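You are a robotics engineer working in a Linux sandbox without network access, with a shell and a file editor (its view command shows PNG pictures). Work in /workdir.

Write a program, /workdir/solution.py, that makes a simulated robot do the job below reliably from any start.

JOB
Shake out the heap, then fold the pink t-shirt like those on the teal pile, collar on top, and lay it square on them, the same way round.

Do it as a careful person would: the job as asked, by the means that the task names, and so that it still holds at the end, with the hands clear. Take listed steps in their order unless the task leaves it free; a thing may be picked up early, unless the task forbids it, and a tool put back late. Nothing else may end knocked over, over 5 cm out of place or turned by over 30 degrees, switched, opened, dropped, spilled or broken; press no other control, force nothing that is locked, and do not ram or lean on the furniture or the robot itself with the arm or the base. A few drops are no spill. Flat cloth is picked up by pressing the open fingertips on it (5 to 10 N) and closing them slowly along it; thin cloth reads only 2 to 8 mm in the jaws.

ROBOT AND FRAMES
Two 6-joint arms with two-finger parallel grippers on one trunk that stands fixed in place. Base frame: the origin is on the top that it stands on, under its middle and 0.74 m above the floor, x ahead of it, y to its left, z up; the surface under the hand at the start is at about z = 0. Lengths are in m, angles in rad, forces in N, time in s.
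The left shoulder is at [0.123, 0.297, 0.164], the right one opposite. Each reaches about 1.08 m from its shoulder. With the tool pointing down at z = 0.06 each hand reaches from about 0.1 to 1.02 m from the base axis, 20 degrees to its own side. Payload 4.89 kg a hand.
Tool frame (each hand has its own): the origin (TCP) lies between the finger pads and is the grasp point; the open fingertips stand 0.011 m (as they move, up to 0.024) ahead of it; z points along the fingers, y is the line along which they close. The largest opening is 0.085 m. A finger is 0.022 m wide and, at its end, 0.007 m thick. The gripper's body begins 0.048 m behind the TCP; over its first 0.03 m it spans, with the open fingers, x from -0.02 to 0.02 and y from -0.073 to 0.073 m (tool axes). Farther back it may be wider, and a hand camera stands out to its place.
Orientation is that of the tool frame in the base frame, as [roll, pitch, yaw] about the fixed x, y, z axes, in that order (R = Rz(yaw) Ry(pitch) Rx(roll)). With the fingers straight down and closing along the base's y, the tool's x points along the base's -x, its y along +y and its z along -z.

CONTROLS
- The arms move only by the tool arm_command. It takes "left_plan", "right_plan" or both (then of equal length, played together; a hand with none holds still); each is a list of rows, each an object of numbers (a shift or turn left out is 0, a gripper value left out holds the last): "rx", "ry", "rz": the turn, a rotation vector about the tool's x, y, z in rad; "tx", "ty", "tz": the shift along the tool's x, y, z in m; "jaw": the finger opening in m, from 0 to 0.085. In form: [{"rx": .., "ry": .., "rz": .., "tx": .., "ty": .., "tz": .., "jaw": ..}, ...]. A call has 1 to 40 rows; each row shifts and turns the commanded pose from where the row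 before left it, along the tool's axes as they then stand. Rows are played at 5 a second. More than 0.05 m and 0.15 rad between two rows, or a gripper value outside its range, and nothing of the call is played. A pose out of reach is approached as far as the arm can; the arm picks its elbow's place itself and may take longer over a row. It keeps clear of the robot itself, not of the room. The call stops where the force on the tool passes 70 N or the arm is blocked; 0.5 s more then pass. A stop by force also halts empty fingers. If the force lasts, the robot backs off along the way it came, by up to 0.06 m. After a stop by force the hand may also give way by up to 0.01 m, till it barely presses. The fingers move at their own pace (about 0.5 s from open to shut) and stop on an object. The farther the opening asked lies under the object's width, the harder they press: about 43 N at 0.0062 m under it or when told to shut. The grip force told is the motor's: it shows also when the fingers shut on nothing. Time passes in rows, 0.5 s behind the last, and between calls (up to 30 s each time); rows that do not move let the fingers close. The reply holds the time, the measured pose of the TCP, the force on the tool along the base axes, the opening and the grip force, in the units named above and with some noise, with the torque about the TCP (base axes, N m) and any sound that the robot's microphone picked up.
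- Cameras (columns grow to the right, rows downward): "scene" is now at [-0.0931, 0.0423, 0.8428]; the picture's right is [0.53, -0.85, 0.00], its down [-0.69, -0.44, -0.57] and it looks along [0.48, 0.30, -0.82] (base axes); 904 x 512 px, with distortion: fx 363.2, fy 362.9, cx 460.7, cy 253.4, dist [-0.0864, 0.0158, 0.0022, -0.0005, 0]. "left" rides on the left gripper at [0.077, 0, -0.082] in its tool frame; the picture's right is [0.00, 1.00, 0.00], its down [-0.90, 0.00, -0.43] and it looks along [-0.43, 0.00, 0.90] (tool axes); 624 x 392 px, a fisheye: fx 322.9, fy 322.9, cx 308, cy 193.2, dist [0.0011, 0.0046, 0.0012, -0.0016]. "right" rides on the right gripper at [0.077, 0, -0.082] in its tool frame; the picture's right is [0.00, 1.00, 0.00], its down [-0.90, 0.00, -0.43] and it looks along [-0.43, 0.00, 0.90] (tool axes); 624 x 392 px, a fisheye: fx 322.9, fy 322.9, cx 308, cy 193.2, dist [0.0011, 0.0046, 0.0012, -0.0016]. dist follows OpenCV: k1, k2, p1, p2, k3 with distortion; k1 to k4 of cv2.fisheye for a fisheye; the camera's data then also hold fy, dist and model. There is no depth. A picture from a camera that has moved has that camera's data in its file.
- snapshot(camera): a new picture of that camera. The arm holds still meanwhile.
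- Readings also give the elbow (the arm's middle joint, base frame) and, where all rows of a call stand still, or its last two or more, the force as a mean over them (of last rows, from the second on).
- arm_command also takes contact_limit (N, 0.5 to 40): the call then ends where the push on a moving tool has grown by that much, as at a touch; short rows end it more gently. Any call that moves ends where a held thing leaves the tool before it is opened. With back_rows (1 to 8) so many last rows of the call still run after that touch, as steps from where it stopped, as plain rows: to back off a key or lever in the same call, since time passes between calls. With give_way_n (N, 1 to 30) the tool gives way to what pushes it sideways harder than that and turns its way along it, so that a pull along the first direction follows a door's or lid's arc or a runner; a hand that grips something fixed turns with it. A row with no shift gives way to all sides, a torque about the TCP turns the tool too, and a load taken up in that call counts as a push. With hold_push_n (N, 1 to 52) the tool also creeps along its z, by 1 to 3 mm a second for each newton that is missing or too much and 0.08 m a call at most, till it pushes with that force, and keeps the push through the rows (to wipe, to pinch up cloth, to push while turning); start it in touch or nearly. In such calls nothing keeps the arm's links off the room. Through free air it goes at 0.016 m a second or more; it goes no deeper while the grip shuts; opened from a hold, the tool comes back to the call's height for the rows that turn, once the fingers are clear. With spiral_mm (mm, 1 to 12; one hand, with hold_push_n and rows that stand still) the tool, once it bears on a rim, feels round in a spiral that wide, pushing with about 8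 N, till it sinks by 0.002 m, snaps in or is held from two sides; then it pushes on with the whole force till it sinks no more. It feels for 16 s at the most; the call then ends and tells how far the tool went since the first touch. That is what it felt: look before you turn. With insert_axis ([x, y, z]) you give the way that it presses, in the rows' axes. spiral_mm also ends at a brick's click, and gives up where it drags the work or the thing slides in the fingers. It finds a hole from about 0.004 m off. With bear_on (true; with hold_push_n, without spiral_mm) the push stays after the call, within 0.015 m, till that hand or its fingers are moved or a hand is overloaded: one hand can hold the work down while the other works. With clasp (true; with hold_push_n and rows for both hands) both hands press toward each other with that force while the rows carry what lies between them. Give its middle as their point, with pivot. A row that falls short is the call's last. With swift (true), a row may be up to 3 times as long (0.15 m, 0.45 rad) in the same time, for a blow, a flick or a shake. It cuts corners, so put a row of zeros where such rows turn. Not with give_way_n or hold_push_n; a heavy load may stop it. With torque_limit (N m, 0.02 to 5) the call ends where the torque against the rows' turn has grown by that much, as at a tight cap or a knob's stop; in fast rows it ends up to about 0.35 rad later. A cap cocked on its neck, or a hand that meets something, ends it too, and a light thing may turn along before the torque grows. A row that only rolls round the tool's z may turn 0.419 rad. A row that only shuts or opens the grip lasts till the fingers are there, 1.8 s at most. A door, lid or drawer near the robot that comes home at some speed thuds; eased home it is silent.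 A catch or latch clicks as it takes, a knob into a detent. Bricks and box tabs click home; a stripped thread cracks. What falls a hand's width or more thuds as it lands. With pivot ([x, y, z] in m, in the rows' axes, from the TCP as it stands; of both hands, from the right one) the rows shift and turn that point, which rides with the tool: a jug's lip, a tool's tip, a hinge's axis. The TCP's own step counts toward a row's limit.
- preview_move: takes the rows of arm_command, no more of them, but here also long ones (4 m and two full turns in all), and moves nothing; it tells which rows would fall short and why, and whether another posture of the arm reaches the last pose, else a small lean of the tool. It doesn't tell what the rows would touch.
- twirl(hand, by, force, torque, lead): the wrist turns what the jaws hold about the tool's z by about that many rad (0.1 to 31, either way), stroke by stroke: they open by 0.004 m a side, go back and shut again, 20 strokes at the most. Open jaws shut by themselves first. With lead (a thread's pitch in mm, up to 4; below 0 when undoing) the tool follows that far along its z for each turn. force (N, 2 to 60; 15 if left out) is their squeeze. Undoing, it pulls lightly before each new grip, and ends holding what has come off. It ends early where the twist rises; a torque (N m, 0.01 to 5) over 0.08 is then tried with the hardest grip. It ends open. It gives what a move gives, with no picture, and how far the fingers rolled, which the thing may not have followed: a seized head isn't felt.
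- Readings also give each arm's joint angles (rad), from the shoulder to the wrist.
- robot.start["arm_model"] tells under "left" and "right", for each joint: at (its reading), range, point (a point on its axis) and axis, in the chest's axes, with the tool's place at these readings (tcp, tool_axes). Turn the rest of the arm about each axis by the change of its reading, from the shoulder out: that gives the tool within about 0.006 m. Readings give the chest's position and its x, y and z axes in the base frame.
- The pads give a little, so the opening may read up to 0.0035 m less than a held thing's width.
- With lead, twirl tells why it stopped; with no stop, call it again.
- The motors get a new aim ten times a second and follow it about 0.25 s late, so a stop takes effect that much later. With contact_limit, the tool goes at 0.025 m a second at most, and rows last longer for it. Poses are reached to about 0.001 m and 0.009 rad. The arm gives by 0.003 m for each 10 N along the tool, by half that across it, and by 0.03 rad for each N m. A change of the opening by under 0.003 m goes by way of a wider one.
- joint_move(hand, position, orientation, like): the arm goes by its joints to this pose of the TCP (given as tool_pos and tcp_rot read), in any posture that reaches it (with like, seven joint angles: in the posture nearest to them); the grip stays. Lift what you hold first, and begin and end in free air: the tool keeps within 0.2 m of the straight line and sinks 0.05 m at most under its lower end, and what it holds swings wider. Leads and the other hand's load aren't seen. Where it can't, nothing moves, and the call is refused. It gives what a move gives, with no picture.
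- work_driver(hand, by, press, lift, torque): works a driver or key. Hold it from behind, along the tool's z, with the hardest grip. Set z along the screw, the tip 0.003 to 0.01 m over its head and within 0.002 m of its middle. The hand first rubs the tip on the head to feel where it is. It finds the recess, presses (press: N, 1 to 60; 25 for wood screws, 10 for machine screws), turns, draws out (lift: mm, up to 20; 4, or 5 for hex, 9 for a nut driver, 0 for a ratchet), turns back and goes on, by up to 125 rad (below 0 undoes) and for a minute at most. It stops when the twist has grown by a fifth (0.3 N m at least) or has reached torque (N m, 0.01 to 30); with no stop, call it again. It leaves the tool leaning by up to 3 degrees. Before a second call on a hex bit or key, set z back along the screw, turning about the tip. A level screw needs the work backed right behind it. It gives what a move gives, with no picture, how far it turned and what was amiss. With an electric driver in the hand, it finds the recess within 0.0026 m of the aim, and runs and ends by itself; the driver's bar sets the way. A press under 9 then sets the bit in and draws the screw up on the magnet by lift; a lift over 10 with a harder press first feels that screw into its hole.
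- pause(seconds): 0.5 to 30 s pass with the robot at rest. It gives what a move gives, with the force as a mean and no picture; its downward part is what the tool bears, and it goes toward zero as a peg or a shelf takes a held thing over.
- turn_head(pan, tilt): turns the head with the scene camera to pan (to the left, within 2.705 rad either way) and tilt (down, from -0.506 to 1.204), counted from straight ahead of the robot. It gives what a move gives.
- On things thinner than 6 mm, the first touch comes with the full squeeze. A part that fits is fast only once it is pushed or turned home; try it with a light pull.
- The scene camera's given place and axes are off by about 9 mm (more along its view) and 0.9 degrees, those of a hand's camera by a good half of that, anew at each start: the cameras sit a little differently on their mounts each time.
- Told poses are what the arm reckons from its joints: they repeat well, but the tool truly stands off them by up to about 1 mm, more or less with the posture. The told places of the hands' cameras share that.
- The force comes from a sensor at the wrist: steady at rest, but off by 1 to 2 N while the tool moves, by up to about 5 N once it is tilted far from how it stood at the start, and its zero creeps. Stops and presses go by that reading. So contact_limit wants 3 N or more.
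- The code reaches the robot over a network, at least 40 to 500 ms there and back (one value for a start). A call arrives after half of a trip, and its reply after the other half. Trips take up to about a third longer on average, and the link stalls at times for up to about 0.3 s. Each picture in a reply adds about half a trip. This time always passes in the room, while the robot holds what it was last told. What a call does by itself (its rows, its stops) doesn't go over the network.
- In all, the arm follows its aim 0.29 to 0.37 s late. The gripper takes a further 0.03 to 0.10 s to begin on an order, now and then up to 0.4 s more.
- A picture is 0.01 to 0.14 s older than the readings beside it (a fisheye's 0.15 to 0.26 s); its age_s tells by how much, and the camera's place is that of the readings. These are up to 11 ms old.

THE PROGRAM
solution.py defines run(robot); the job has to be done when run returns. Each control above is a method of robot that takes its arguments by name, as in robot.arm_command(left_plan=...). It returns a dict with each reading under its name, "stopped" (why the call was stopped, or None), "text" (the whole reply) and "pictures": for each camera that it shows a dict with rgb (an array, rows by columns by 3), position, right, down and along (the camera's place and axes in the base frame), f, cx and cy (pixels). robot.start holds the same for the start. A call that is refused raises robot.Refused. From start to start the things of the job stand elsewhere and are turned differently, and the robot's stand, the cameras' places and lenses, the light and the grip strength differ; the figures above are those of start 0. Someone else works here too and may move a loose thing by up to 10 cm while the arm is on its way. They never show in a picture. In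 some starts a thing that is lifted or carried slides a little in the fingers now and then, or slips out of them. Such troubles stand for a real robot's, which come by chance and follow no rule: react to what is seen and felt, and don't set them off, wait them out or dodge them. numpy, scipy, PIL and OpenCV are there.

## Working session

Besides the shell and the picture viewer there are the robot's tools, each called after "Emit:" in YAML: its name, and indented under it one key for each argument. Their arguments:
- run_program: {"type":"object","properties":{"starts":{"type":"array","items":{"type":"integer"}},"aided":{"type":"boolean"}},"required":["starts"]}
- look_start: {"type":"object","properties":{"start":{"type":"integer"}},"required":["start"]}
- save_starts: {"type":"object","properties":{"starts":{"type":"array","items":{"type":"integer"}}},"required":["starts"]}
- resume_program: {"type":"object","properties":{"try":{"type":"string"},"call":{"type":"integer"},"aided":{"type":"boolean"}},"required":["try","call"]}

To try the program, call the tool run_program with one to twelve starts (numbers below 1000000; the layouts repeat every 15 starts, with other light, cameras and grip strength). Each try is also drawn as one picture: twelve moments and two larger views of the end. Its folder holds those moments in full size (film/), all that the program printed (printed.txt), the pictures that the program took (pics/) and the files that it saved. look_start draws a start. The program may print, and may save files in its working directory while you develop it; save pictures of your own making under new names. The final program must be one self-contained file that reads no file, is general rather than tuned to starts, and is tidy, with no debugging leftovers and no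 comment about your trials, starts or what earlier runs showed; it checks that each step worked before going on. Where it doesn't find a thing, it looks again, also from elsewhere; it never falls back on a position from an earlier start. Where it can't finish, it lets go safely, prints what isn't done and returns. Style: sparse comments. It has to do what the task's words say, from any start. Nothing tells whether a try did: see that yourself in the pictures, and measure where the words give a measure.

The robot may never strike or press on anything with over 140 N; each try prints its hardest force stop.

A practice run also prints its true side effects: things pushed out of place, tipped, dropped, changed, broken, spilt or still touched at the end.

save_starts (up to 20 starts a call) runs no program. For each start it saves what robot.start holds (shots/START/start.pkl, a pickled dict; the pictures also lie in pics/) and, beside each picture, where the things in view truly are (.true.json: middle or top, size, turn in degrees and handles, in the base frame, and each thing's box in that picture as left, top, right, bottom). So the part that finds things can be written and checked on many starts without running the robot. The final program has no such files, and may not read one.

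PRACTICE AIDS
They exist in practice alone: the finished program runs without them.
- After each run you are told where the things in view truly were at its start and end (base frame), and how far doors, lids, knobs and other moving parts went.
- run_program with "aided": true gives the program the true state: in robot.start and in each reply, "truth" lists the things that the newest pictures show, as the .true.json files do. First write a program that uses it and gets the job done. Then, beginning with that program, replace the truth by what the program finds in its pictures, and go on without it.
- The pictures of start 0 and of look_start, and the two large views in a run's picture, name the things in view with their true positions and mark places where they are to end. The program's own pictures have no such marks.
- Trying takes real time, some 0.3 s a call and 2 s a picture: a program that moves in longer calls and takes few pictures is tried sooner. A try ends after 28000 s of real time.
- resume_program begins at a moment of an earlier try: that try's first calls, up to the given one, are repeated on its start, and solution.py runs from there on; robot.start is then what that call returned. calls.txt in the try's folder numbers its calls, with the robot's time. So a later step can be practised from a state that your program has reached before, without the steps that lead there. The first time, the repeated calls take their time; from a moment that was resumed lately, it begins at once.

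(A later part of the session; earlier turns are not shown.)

```bash
cd /workdir/dev/src; wc -l p*.py; cat p0_head.py p1_arm.py p2_plan.py
```

```text
   66 p0_head.py
   69 p1_arm.py
  136 p2_plan.py
  104 p3_vision.py
  140 p4_cloth.py
  103 p5_hands.py
  538 p6_job.py
 1156 total
"""Shakes out a pink t-shirt, folds it and lays it on the teal pile.

A hand's state is (x, y, z, yaw, tilt, roll): the point between its fingertips, the heading that its
camera looks toward, a lean about the closing line and a lean across it. Index 0 is left, 1 is right.
"""
import itertools
from collections import namedtuple

import cv2
import numpy as np
from scipy import linalg, ndimage, optimize
from scipy.spatial.transform import Rotation

SIDES = ("left", "right")
UP = np.array([0.0, 0.0, 1.0])
TIP = 0.02
STEPS = 14


class Trouble(Exception):
    """A step didn't work."""


class NoWay(Trouble):
    """No route was found; nothing has moved."""


class Moved(Trouble):
    """A thing no longer lies where it was seen."""


def unit(v):
    return v / (np.linalg.norm(v, axis=-1, keepdims=True) + 1e-12)


def dot(a, b):
    return np.sum(a * b, axis=-1)


def wrap(angle):
    return (angle + np.pi) % (2 * np.pi) - np.pi


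def heading(v):
    return np.arctan2(v[..., 1], v[..., 0])


def toward(angle):
    return np.stack([np.cos(angle), np.sin(angle)], -1)


def place(pose, points):
    """Points given as (along, to the left) of a pose (x, y, heading), in the base frame."""
    points = np.asarray(points, float)
    return pose[:2] + points[..., :1] * toward(pose[2]) + points[..., 1:] * toward(pose[2] + np.pi / 2)


def local(pose, points):
    d = np.asarray(points, float) - pose[:2]
    return np.stack([d @ toward(pose[2]), d @ toward(pose[2] + np.pi / 2)], -1)


def box(along, across, n=5):
    return np.stack(np.meshgrid(np.linspace(*along, n), np.linspace(*across, n)), -1).reshape(-1, 2)


# ---------------------------------------------------------------- arms

def tool_pose(state):
    angles = state[..., 3:].reshape(-1, 3) * [1, -1, 1]
    axes = Rotation.from_euler("ZYX", angles).as_matrix().reshape(state.shape[:-1] + (3, 3)) * [-1, 1, -1]
    return state[..., :3] - TIP * axes[..., 2], axes


def gaps(a, ra, b, rb):
    squares = dot(a, a)[..., None] + dot(b, b)[..., None, :] - 2 * a @ np.swapaxes(b, -1, -2)
    return np.sqrt(np.maximum(squares, 1e-9)) - ra[..., None] - rb[..., None, :]


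class Arm:
    """Inverse kinematics of one arm, and its shape as a chain of balls."""
    RADII = np.repeat([0.065, 0.068, 0.052, 0.066, 0.056, 0.045, 0.046, 0.03, 0.02, 0.024],
                      [3, 2, 4, 2, 1, 5, 9, 2, 2, 1])
    ROOT, ELBOW, WRIST, HAND, FINGERS = 5, 12, 17, 24, slice(28, 30)

    def __init__(self, model, chest):
        points, tcp = np.array(model["point"]) + chest, np.array(model["tcp"]) + chest
        across, wrist = np.array(model["axis"][1]), np.array(model["axis"][5])
        self.base = points[0]
        self.side = np.sign(self.base[1])
        self.shoulder = abs((points[1] - points[0]) @ across)
        self.offset = abs((points[5] - points[0]) @ across)
        self.upper = np.linalg.norm(np.cross(points[3] - points[1], across))
        self.fore = np.linalg.norm(np.cross(points[4] - points[3], across))
        self.link = abs((points[6] - points[5]) @ wrist)
        self.hand = np.linalg.norm(np.cross(tcp - points[5], wrist))
        self.limits = np.array(model["range"])[[0, 1, 3, 4, 5, 6]] + [0.1, -0.1]
        self.limits[4] = 0.4, np.pi - 0.4

    def solve(self, state):
        """Joint angles, how far the wrist lies outside its reach (two ways), and the balls' centres."""
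        tcp, axes = tool_pose(state)
        x, y, z = axes[..., 0], axes[..., 1], axes[..., 2]
        wrist = tcp - self.hand * z
        d = wrist - self.base
        radius = np.hypot(d[..., 0], d[..., 1])
        swing = heading(d) + self.side * np.arcsin(np.minimum(self.offset / radius, 1))
        ahead = np.stack([np.cos(swing), np.sin(swing), 0 * swing], -1)
        inward = -self.side * np.cross(UP, ahead)
        link = unit(np.cross(z, np.cross(UP, ahead)))
        knuckle = wrist - self.link * link
        out, up = dot(knuckle - self.base, ahead), knuckle[..., 2] - self.base[2]
        reach = np.hypot(out, up)
        bend = np.arccos(np.clip((reach ** 2 - self.upper ** 2 - self.fore ** 2) / (2 * self.upper * self.fore), -1, 1))
        lift = np.arctan2(out, up) - np.arctan2(self.fore * np.sin(bend), self.upper + self.fore * np.cos(bend))
        joints = np.stack([-self.side * swing, lift, bend, lift + bend + np.arctan2(link[..., 2], dot(link, ahead)),
                           np.arccos(np.clip(dot(z, inward), -1, 1)),
                           self.side * np.arctan2(dot(np.cross(link, x), z), -dot(link, x))], -1)
        base = self.base + 0 * ahead
        elbow = base + self.upper * (ahead * np.sin(lift)[..., None] + UP * np.cos(lift)[..., None])
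        fore_end = knuckle - self.offset * inward

        def chain(a, b, n):
            return [a + (b - a) * t for t in np.linspace(0, 1, n)]

        balls = (chain(base - 0.12 * UP, base + 0.02 * UP, 3) + [base + 0.07 * inward, base + 0.155 * inward]
                 + chain(base + self.shoulder * inward, elbow + self.shoulder * inward, 6)[1:-1]
                 + [elbow + k * inward for k in (0.155, 0.08, 0.015)] + chain(elbow, fore_end, 7)[1:-1]
                 + chain(fore_end - 0.02 * inward, knuckle, 3) + [knuckle - 0.03 * link, wrist]
                 + chain(wrist - 0.02 * z, tcp - 0.09 * z, 4) + [tcp - 0.05 * z + k * y for k in (0.04, -0.04)]
                 + [tcp + k * y for k in (0.018, -0.018)] + [tcp + 0.08 * x - 0.088 * z])
        beyond = np.stack([reach - (self.upper + self.fore - 0.025), self.offset + 0.05 - radius], -1)
        return joints, beyond, np.stack(balls, -2)


# ---------------------------------------------------------------- planning

# The camera post as balls (x, y, z, radius).
POST = np.array([[0, 0, 0.04, 0.055], [0.02, 0, 0.1, 0.035], [-0.07, 0, 0.1, 0.04], [-0.16, 0, 0.84, 0.11]]
                + [[-0.16 * t, 0, 0.1 + 0.7 * t, 0.028] for t in np.linspace(0, 1, 12)])

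# How firmly each number of a hand's state is held to its aim.
FREE = np.array([0.3, 0.3, 0.5, 0.02, 0.05, 0.05])
LOOSE = np.array([2, 2, 2, 0.1, 0.1, 0.1])
CARRY = np.array([1, 1, 10, 0.1, 0.1, 0.1])
TRACK = np.array([100, 100, 100, 0.2, 0.15, 0.15])
NEAR = np.array([100, 100, 100, 0.5, 0.2, 0.3])
CORNER = np.array([100, 100, 100, 0.3, 0.3, 30])
CREASE = np.array([100, 100, 100, 1.5, 0.3, 30])
FIXED = np.full(6, 100.0)

Knot = namedtuple("Knot", "aim firm span floor hang sight")


def knot(aim, firm, span=0.0, floor=0.0, hang=0.0, sight=(0, 0, 0, 0)):
    """An aim for both hands. They stay span apart and above floor, cloth of length hang dangles from them,
    and sight is (x, y, left, right): the radius round a point that each arm is to leave in view from above."""
    return Knot(np.array(aim, float), firm + np.zeros((2, 6)), span, floor + np.zeros(2), hang + np.zeros(2),
                np.array(sight, float))


class Route:
    """A chain of knots. After planning, states holds what the hands are to do at each of them."""

    def __init__(self, start):
        self.knots = [knot(start, FIXED, floor=-1)]
        self.states, self.cost, self.strain = None, np.inf, np.inf
        self.marks = {}

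    def to(self, aim, firm, way=None, mark=None, **limits):
        last, aim = self.knots[-1].aim, np.array(aim, float)
        change = aim - last
        count = int(max(np.linalg.norm(change[:, :3], axis=1).max() / 0.085, abs(change[:, 3:]).max() / 0.4)) + 1
        passing = {**limits, "sight": (0, 0, 0, 0)}
        self.knots += [knot(last + change * k / count, firm if way is None else way, **passing) for k in range(1, count)]
        self.knots.append(knot(aim, firm, **limits))
        self.marks[mark] = len(self.knots) - 1
        return self

    @property
    def end(self):
        return self.knots[-1].aim.copy()


class Planner:
    """Bends routes, as far as their firmness allows, till the arms clear each other and the room."""
    SMOOTH = np.array([1, 1, 1, 0.15, 0.3, 0.3])
    WEIGHT, ALLOWED = 30, 0.008

    def __init__(self, arms, table):
        self.arms, self.table = arms, table

    def strains(self, states, knots):
        """By how many metres each rule is broken; states are (..., knot, hand, 6)."""
        r, parts, bodies = Arm.RADII, [], []
        for i, arm in enumerate(self.arms):
            joints, beyond, balls = arm.solve(states[..., i, :])
            bodies.append(balls)
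            height, tip = balls[..., 2], states[..., i, :3]
            past = self.table.past(balls) + r[:, None]
            overhang = 0.04 + 0.3 * np.maximum(height - r - 0.2, 0) + 3 * np.maximum(height - r - 0.5, 0)
            overhang[..., :Arm.ELBOW] = 1
            cloth = tip[..., None, :] - UP * (knots.hang[:, i, None] * np.linspace(0.1, 1, 5))[..., None]
            cloth_room = np.where(knots.hang[:, i, None] > 0, 0.02, -1) + np.zeros(5)
            sight = knots.sight[:, 2 + i, None]
            aside = np.linalg.norm(balls[..., :2] - knots.sight[:, None, :2], axis=-1) - r
            parts += [0.2 * (joints - arm.limits[:, 1]), 0.2 * (arm.limits[:, 0] - joints), beyond,
                      0.03 - gaps(balls[..., Arm.WRIST + 2:, :], r[Arm.WRIST + 2:], balls[..., :9, :], r[:9]).min(-1),
                      0.01 - gaps(balls[..., Arm.HAND:, :], r[Arm.HAND:], balls[..., 12:18, :], r[12:18]).min(-1),
                      0.015 - gaps(balls, r, POST[:, :3], POST[:, 3]).min(-1),
                      (past - np.where(self.table.walls, -0.03, overhang[..., None])).max(-1)[..., Arm.ROOT:],
                      np.delete(r + 0.025 - height, Arm.FINGERS, -1)[..., Arm.ROOT:],
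                      (knots.floor[:, i] - tip[..., 2])[..., None],
                      -gaps(cloth, cloth_room, balls[..., :9, :], r[:9]).min(-1),
                      0.1 * (sight > 0) * (sight * (1.1 - height / 0.7) - aside)[..., 3:]]
        between = 0.02 - gaps(bodies[0], r, bodies[1], r)
        apart = states[..., 0, :3] - states[..., 1, :3]
        off_span = (knots.span > 0)[:, None] * np.stack([np.linalg.norm(apart, axis=-1) - knots.span, apart[..., 2]], -1)
        return np.concatenate([np.maximum(np.concatenate(parts + [between.max(-1), between.max(-2)], -1), 0), off_span], -1)

    def relax(self, knots, chained, rounds):
        """Damped Gauss-Newton on all knots; unless chained, each is solved by itself."""
        knots = Knot(*map(np.array, zip(*knots)))
        count, aim, firm = len(knots.aim), knots.aim.reshape(-1, 12), knots.firm.reshape(-1, 12) ** 2
        smooth = np.tile(self.SMOOTH, 2) ** 2 * chained
        links = np.diff(np.eye(count if chained else 1), axis=0)
        links = links.T @ links
        probes = np.vstack([np.zeros(12), 1e-4 * np.eye(12)])[:, None]

        def strains(x):
            return self.WEIGHT * self.strains(x.reshape(x.shape[:-1] + (2, 6)), knots)

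        def costs(x):
            each = (strains(x) ** 2).sum(-1) + (firm * (x - aim) ** 2).sum(-1)
            each[..., 1:] += (smooth * np.diff(x, axis=-2) ** 2).sum(-1)
            return each

        x, shares = aim.copy(), np.array([1, 0.5, 0.2, 0.06, 0])[:, None, None]
        for _ in range(rounds):
            values = strains(x + probes)
            slopes = np.moveaxis((values[1:] - values[0]) / 1e-4, 0, 1)
            blocks = slopes @ slopes.transpose(0, 2, 1) + (firm + 0.01)[:, None] * np.eye(12)
            pull = (slopes @ values[0][..., None])[..., 0] + firm * (x - aim)
            if chained:
                matrix = linalg.block_diag(*blocks) + np.kron(links, np.diag(smooth))
                step = np.linalg.solve(matrix, (pull + links @ x * smooth).ravel()).reshape(-1, 12)
            else:
                step = np.linalg.solve(blocks, pull[..., None])[..., 0]
            size = abs(step * np.tile([3, 3, 3, 1, 1, 1], 2)).max(None if chained else 1, keepdims=True)
            tries = x - shares * step / np.maximum(size / 0.5, 1)
            each = costs(tries)
            best = np.full(count, each.sum(1).argmin()) if chained else each.argmin(0)
            x, cost = tries[best, np.arange(count)], each[best, np.arange(count)]
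            if each[-1].sum() - cost.sum() < 1e-3 * cost.sum():
                break
        return x.reshape(-1, 2, 6), cost, abs(strains(x)).max(-1) / self.WEIGHT

    def judge(self, groups):
        """A quick cost for each group of separate knots."""
        knots = [k for group in groups for k in group]
        cost = np.concatenate([self.relax(knots[k:k + 200], False, 10)[1] for k in range(0, len(knots), 200)])
        return np.add.reduceat(cost, np.cumsum([0] + [len(group) for group in groups[:-1]]))

    def plan(self, route):
        route.states, cost, strain = self.relax(route.knots, True, 40)
        jumps = max(abs(np.diff(arm.solve(route.states[:, i])[0], axis=0)).max() for i, arm in enumerate(self.arms))
        route.strain = (strain - np.where(np.arange(len(strain)) < 2, strain[0], 0)).max()
        route.cost = cost[1:].sum() if route.strain < self.ALLOWED and jumps < 1.5 else np.inf
        return route
```

```bash
cd /workdir/dev/src; cat p3_vision.py p4_cloth.py p5_hands.py
```

```text
# ---------------------------------------------------------------- pictures

def project(camera, points):
    d = np.asarray(points, float) - camera["position"]
    x, y, z = (d @ np.asarray(camera[axis]) for axis in ("right", "down", "along"))
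    k = camera["dist"]
    if camera["model"] == "fisheye":
        r = np.hypot(x, y) + 1e-12
        t = np.arctan2(r, z)
        scale = t * np.polyval([k[3], k[2], k[1], k[0], 1], t * t) / r
        u, v, valid = x * scale, y * scale, t < 1.1
    else:
        a, b = x / np.maximum(z, 1e-3), y / np.maximum(z, 1e-3)
        r2 = a * a + b * b
        scale = np.polyval([k[4], k[1], k[0], 1], r2)
        u = a * scale + 2 * k[2] * a * b + k[3] * (r2 + 2 * a * a)
        v = b * scale + 2 * k[3] * a * b + k[2] * (r2 + 2 * b * b)
        valid = (z > 0.02) & (r2 < 2.6)
    pixels = np.stack([camera["f"] * u + camera["cx"], camera["fy"] * v + camera["cy"]], -1)
    return np.where(valid[..., None], pixels, -1e4)


class View:
    """A picture redrawn from above on the plane at height z. Rows run along x and columns along y."""

    def __init__(self, camera, balls, centre, half, step=0.0015, z=0.005):
        self.step, self.origin = step, np.asarray(centre, float)[:2] - half
        cells = np.arange(int(2 * half / step))
        self.xy = self.origin + step * np.stack(np.meshgrid(cells, cells, indexing="ij"), -1)
        pixels = project(camera, np.dstack([self.xy, np.full(self.xy.shape[:2], z)])).astype(np.float32)
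        clear = np.full(camera["rgb"].shape[:2], 255, np.uint8)
        ring = toward(np.linspace(0, 2 * np.pi, 16))
        for *ball, radius in balls:
            ray = np.array(ball) - camera["position"]
            if np.linalg.norm(ray) > 1.5 * radius:
                a = unit(np.cross(ray, camera["right"]))
                rim = project(camera, ball + 1.1 * radius * ring @ [a, unit(np.cross(ray, a))])
                if (rim[:, 0] > -1e4).sum() > 2:
                    cv2.fillConvexPoly(clear, cv2.convexHull(rim[rim[:, 0] > -1e4].astype(np.int32)), 0)
        self.rgb = cv2.remap(np.ascontiguousarray(camera["rgb"]), pixels, None, cv2.INTER_CUBIC).astype(np.float32)
        self.seen = cv2.remap(clear, pixels, None, cv2.INTER_LINEAR) == 255
        smooth = cv2.GaussianBlur(self.rgb, (0, 0), 0.8)
        self.hue, self.saturation, self.value = np.moveaxis(cv2.cvtColor(smooth / 255, cv2.COLOR_RGB2HSV), -1, 0)

    def at(self, image, points):
        cells = np.moveaxis((np.asarray(points) - self.origin) / self.step, -1, 0)
        return ndimage.map_coordinates(image.astype(np.float32), cells, order=1, mode="nearest")

    def pink(self):
        return (((self.hue > 300) | (self.hue < 8)) & (self.saturation > 0.2) & (self.value > 0.1)) & self.seen

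    def teal(self):
        return (abs(self.hue - 178) < 38) & (self.saturation > 0.15) & self.seen


class Table:
    """The table top as a rectangle, and which of its edges stand against a wall."""

    def __init__(self, views):
        view = views[0]
        seen = np.sum([v.seen for v in views], 0)

        def mean(images):
            return np.sum([image * v.seen for image, v in zip(images, views)], 0) / np.maximum(seen, 1)

        teal = mean([v.teal() for v in views])
        hue, saturation = mean([v.hue for v in views]), mean([v.saturation for v in views])
        near = (seen > 0) & (np.linalg.norm(view.xy - [0.15, 0], axis=-1) < 0.25) & (abs(hue - 35) < 20)
        if near.sum() < 50:
            raise Trouble("the table isn't in view")
        redder, paler = np.median(hue[near]) - hue, np.median(saturation[near]) - saturation
        unlike = np.hypot(np.maximum(redder / 3.6, -redder / 40), np.maximum(paler / 0.15, -paler / 0.35))
        likeness = np.clip(2.4 - 2.4 * unlike, -2, 1) * (seen > 0)
        likeness[mean([v.pink() for v in views]) + teal > 0.2] = 0
        labels = ndimage.label(teal > 0.6)[0]
        panel = (teal > 0.6) & (np.bincount(labels.ravel())[labels] * view.step ** 2 > 0.08)
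        radius, bearing = np.linalg.norm(view.xy, axis=-1), np.degrees(heading(view.xy)).astype(int) % 360
        nearest = np.full(360, np.inf)
        np.minimum.at(nearest, bearing[panel], radius[panel])
        likeness[radius >= nearest[bearing]] = -2
        line = np.arange(-1.2, 1.2, 0.01)
        grid = np.stack(np.meshgrid(line, line, indexing="ij"), -1)
        zero, best = len(line) // 2, -np.inf
        for turn in np.radians(np.arange(-45, 45, 1.0)):
            turned = view.at(likeness, place(np.array([0, 0, turn]), grid))
            spans = [slice(zero - 5, zero + 30), slice(zero - 30, zero + 30)]
            for axis in (0, 1, 0, 1, 0, 1):
                sums = np.cumsum(turned[:, spans[1]].sum(1) if axis == 0 else turned[spans[0]].sum(0))
                spans[axis] = slice(np.argmin(sums[:zero]) + 1, zero + np.argmax(sums[zero:]) + 1)
            if turned[tuple(spans)].sum() > best:
                best, self.pose = turned[tuple(spans)].sum(), np.array([0, 0, turn])
                self.extent = np.array([[line[s.start] - 0.005, line[s.stop - 1] + 0.005] for s in spans])
        self.normals = toward(self.pose[2] + np.pi * np.array([1, 0, 1.5, 0.5]))
        self.offsets = self.extent.ravel() * [-1, 1, -1, 1]
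        past = self.past(view.xy)
        strips = [(past[..., k] > 0.02) & (past[..., k] < 0.09) & (np.delete(past, k, -1).max(-1) < 0) & (seen > 0)
                  for k in range(4)]
        self.walls = np.array([strip.sum() < 20 or teal[strip].mean() > 0.4 for strip in strips])

    def past(self, points):
        """How far points lie beyond each edge."""
        return points[..., :2] @ self.normals.T - self.offsets


# ---------------------------------------------------------------- shapes

def mirrored(half):
    half = np.array(half, float)
    return np.vstack([half, half[::-1] * [1, -1]])


def along_line(corners, step=0.012):
    return np.vstack([np.linspace(a, b, int(np.linalg.norm(b - a) / step) + 1, endpoint=False)
                      for a, b in zip(corners[:-1], corners[1:])] + [corners[-1:]])


# A shirt's pose lies midway between the collar's two peaks and heads out of the collar.
LENGTH, HALF_WIDTH = 0.425, 0.154
FOLD_LINE, HALF_LINE = 0.085, 0.216
SHIRT = mirrored([(-0.017, 0.02), (0, 0.054), (-0.034, 0.111), (-0.075, 0.222), (-0.168, 0.196),
                  (-0.172, HALF_WIDTH), (-LENGTH, HALF_WIDTH)])
NECKLINE = along_line(mirrored([(-0.017, 0.02), (0, 0.054), (-0.016, 0.08)])[[2, 1, 0, 5, 4, 3]], 0.006)
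SHOULDERS = mirrored(along_line(np.array([(-0.02, 0.087), (-0.034, 0.111), (-0.042, 0.135)])))
FLANKS = mirrored(along_line(np.array([(-0.21, HALF_WIDTH), (0.04 - LENGTH, HALF_WIDTH)])))
HEM = along_line(np.array([(0.005 - LENGTH, 0.13), (0.005 - LENGTH, -0.13)]))
FOLDED = mirrored([(-0.012, 0.02), (0, 0.05), (-0.024, 0.088), (-0.208, 0.087), (-0.217, 0.075)])
PILE_TOP = 0.04


class Patch:
    """One connected area in a view."""

    def __init__(self, view, mask):
        self.view, self.plain = view, mask
        self.mask = ndimage.binary_fill_holes(ndimage.binary_closing(mask, iterations=2) | mask)
        self.area = self.mask.sum() * view.step ** 2
        self.centre = view.xy[self.mask].mean(0)
        outline = max(cv2.findContours(self.mask.astype(np.uint8), cv2.RETR_EXTERNAL, cv2.CHAIN_APPROX_NONE)[0], key=len)
        self.outline = view.xy[outline[:, 0, 1], outline[:, 0, 0]]
        inner, outer = ndimage.distance_transform_edt(self.mask), ndimage.distance_transform_edt(~self.mask)
        self.distance = (np.where(self.mask, 0.5 - inner, outer - 0.5) * view.step).astype(np.float32)
        hidden = ~ndimage.binary_erosion(view.seen, iterations=2)
        self.cut = hidden[outline[:, 0, 1], outline[:, 0, 0]].mean()

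    @classmethod
    def find(cls, view, mask, least=0.004, most=0.3):
        labels = ndimage.label(ndimage.binary_opening(mask, iterations=1))[0]
        areas = np.bincount(labels.ravel())[1:] * view.step ** 2
        areas[areas > most] = 0
        return cls(view, labels == areas.argmax() + 1) if len(areas) and areas.max() > least else None

    def outside(self, points):
        return self.view.at(self.distance, points)

    def fit(self, points, pose, weights=1.0):
        """The pose near the given one that brings these points onto the outline."""
        return optimize.least_squares(lambda p: weights * self.outside(place(p, points)), pose, loss="soft_l1",
                                      f_scale=0.004, x_scale=[1, 1, 5], diff_step=None, max_nfev=40).x

    def misfit(self, points, pose):
        return np.sqrt(np.mean(self.outside(place(pose, points)) ** 2))

    def inset(self, point, depth):
        """From a corner, a little way into the cloth."""
        near = self.mask & (np.linalg.norm(self.view.xy - point, axis=-1) < 0.045)
        return point + depth * unit((self.view.xy[near].mean(0) if near.any() else self.centre) - point)

    def corners(self):
        """The outline's jutting points and how much of a small disc round each is cloth."""
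        size = int(0.03 / self.view.step)
        disc = cv2.getStructuringElement(cv2.MORPH_ELLIPSE, (2 * size + 1,) * 2).astype(np.float32)
        share = self.view.at(cv2.filter2D(self.mask.astype(np.float32), -1, disc / disc.sum()), self.outline)
        picked = []
        for k in np.argsort(share):
            if share[k] < 0.43 or len(picked) < 3:
                if all(np.linalg.norm(self.outline[k] - self.outline[j]) > 0.045 for j in picked):
                    picked.append(k)
        return self.outline[picked], share[picked]

    def edges(self, pose, along, width=0.012):
        """The left and right edge at these distances along a pose."""
        points = local(pose, self.outline)
        bands = [points[abs(points[:, 0] - a) < width, 1] for a in np.atleast_1d(along)]
        return np.array([(band.max(), band.min()) if len(band) else (0, 0) for band in bands]).T


def shirt_pose(cloth, folded=()):
    """The best pose of a spread shirt with these sides (1 left, -1 right) folded under, and by how much its
    worst part misses, in units of what is allowed."""
    low, high = (side * (FOLD_LINE + 0.006 if side in folded else 1) for side in (-1, 1))
    shape, shoulders, flanks, hem = (np.clip(part, [-1, low], [1, high]) for part in (SHIRT, SHOULDERS, FLANKS, HEM))
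    points = np.vstack([NECKLINE, shoulders, flanks, hem])
    weights = np.repeat([1.5, 1, 1, 0.4], [len(NECKLINE), len(shoulders), len(flanks), len(hem)])
    weights[np.isin(points[:, 1], (low, high))] = 0.3
    found = []
    for turn in np.arange(0, 2 * np.pi, np.pi / 6):
        pose = np.r_[cloth.centre + 0.21 * toward(turn), turn]
        pose = cloth.fit(points, np.r_[place(pose, [0, -flanks[:, 1].mean()]), turn], weights)
        stray = max(-cv2.pointPolygonTest(shape.astype(np.float32), p, True) for p in local(pose, cloth.outline[::4]))
        found.append((max(cloth.misfit(NECKLINE, pose) / 0.007, cloth.misfit(shoulders, pose) / 0.014,
                          cloth.misfit(flanks, pose) / (0.018 if folded else 0.011), cloth.misfit(hem, pose) / 0.03,
                          stray / 0.035), pose))
    return min(found, key=lambda f: f[0])[::-1]


def hem_poses(cloth):
    """Shirt poses whose hem and lower flanks follow the outline, each with its misfit and its two corners."""
    points = np.vstack([HEM, FLANKS[FLANKS[:, 0] < -0.28]])
    corners, found = cloth.corners()[0], []
    for a, b in itertools.permutations(corners, 2):
        turn = heading(a - b) - np.pi / 2
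        if 0.23 < np.linalg.norm(a - b) < 0.35 and (cloth.centre - a) @ toward(turn) > 0.06:
            pose = cloth.fit(points, np.r_[(a + b) / 2 + LENGTH * toward(turn), turn])
            ends = place(pose, [(-LENGTH, HALF_WIDTH), (-LENGTH, -HALF_WIDTH)])
            off = np.linalg.norm(ends - [a, b], axis=1).mean()
            found.append((cloth.misfit(points, pose) + 0.2 * off, pose, np.array([a, b])))
    return sorted(found, key=lambda f: f[0])


def shows_print(cloth, pose):
    """Whether the flowers of the shirt's front show on its chest."""
    view = cloth.view
    a, b = np.moveaxis(local(pose, view.xy), -1, 0)
    chest = (a > -0.21) & (a < -0.06) & (abs(b) < 0.07) & (cloth.distance < 0.012) & ~cloth.plain
    wood = (cloth.distance > 0.02) & (cloth.distance < 0.06) & view.seen
    strange = (view.saturation < 0.5 * np.median(view.saturation[wood])) | (cloth.distance < -0.002)
    return (chest & strange).sum() * view.step ** 2 > 1.5e-4


def pile_pose(pile):
    """The pose of the top shirt of the pile, and its misfit."""
    points = along_line(np.vstack([FOLDED, FOLDED[:1]]), 0.006)
    grey = np.log(pile.view.rgb.sum(-1) + 1)
    lines = np.abs(ndimage.gaussian_laplace(grey, 0.003 / pile.view.step))
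    arc = toward(np.linspace(0.65, 1.35, 15) * np.pi)
    neck = np.vstack([arc * [r, 0.05] for r in np.linspace(0.03, 0.075, 8)])
    found = []
    for turn in np.arange(0, 2 * np.pi, np.pi / 4):
        pose = pile.fit(points, np.r_[pile.centre + 0.112 * toward(turn), turn])
        here, opposite = (pile.view.at(lines, place(pose, p)).mean() for p in (neck, -neck - [0.217, 0]))
        found.append((pile.misfit(points, pose) - 0.001 * np.clip(np.log(here / opposite), -1, 1), pose))
    return min(found, key=lambda f: f[0])[::-1]


# ---------------------------------------------------------------- moving

class Hands:
    """The robot with its latest readings."""

    def __init__(self, robot):
        self.robot, self.reading = robot, dict(robot.start)
        self.arms = [Arm(robot.start["arm_model"][side], np.array(robot.start["chest position"])) for side in SIDES]
        self.bases = np.array([arm.base[:2] for arm in self.arms])

    def call(self, control, **arguments):
        try:
            reply = getattr(self.robot, control)(**arguments)
        except self.robot.Refused as refusal:
            raise Trouble(f"{control} was refused: {refusal}")
        self.reading.update(reply)
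        return reply

    def unwound(self, states):
        """The same states, each yaw on the turn that the wrist's last joint would be on."""
        states = np.array(states, float)
        for i, arm in enumerate(self.arms):
            joints = arm.solve(states[i])[0]
            near = arm.side * (joints[5] - joints[0])
            states[i, 3] = near + wrap(states[i, 3] - near)
        return states

    @property
    def state(self):
        states = []
        for side in SIDES:
            axes = Rotation.from_euler("xyz", self.reading[side + "_tcp_rot"]).as_matrix()
            angles = Rotation.from_matrix(axes * [-1, 1, -1]).as_euler("ZYX") * [1, -1, 1]
            states.append(np.r_[self.reading[side + "_tool_pos"] + TIP * axes[:, 2], angles])
        return self.unwound(states)

    @property
    def openings(self):
        return np.array([self.reading[side + "_finger_gap"] for side in SIDES])

    @property
    def holding(self):
        return (self.openings > 0.0008) & (self.openings < 0.016)

    def balls(self):
        found = [POST]
        for arm, state, opening in zip(self.arms, self.state, self.openings):
            tcp, axes = tool_pose(state)
            found.append(np.delete(np.c_[arm.solve(state)[2], Arm.RADII], Arm.FINGERS, 0))
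            found += [np.r_[tcp + axes @ [0, y * (opening / 2 + 0.005), z], 0.013]
                      for y in (-1, 1) for z in (0.006, -0.004, -0.014, -0.026)]
        return np.vstack(found)

    def picture(self, camera):
        return self.call("snapshot", camera=camera)["pictures"][camera]

    def rows(self, states):
        tcp, axes = tool_pose(np.array([self.state, *states]))
        back = np.swapaxes(axes[:-1], -1, -2)
        shifts = (back @ np.diff(tcp, axis=0)[..., None])[..., 0]
        turns = Rotation.from_matrix((back @ axes[1:]).reshape(-1, 3, 3)).as_rotvec().reshape(-1, 2, 3)
        return [[dict(zip(("tx", "ty", "tz", "rx", "ry", "rz"), map(float, row))) for row in rows]
                for rows in np.swapaxes(np.dstack([shifts, turns]), 0, 1)]

    def within_reach(self, states):
        left, right = self.rows(states[np.unique(np.linspace(1, len(states) - 1, 40).round().astype(int))])
        try:
            return "short" not in self.robot.preview_move(left_plan=left, right_plan=right)["text"]
        except self.robot.Refused:
            return True

    def move(self, states, jaws=(None, None), step=0.04, **options):
        """Goes through these states; returns True if it ended early at a touch that was asked for."""
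        last, fine = self.state, []
        for state in states:
            turn = abs(state - last)[:, 3:].sum(1).max()
            count = int(max((np.linalg.norm((state - last)[:, :3], axis=1).max() + TIP * turn) / step, turn / 0.14)) + 1
            fine += [last + (state - last) * (k + 1) / count for k in range(count)]
            last = state
        for k in range(0, len(fine), 40):
            plans = self.rows(fine[k:k + 40])
            for plan, jaw in zip(plans, jaws):
                if jaw is not None:
                    plan[0]["jaw"] = jaw
            reply = self.call("arm_command", left_plan=plans[0], right_plan=plans[1], **options)
            if reply["stopped"] and "contact_limit" in options:
                return True
            if reply["stopped"] or np.linalg.norm((self.state - fine[k:k + 40][-1])[:, :3], axis=1).max() > 0.02:
                raise Trouble(f"a move ended early: {reply['stopped'] or 'out of reach'}")
        return False

    def command(self, used, rows, **options):
        return self.call("arm_command", **{side + "_plan": rows for side, u in zip(SIDES, used) if u}, **options)

    def open(self, used, opening):
        self.command(used, [{"jaw": opening}])

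    def pinch(self, used, opening, push):
        """Presses the open fingertips on the cloth and closes them along it."""
        closing = [{"jaw": opening * share, "rz": 0.012 * (-1) ** k} for k, share in enumerate((0.75, 0.5, 0.25, 0, 0, 0))]
        self.command(used, [{"jaw": opening}] * 2 + closing, hold_push_n=push)
```

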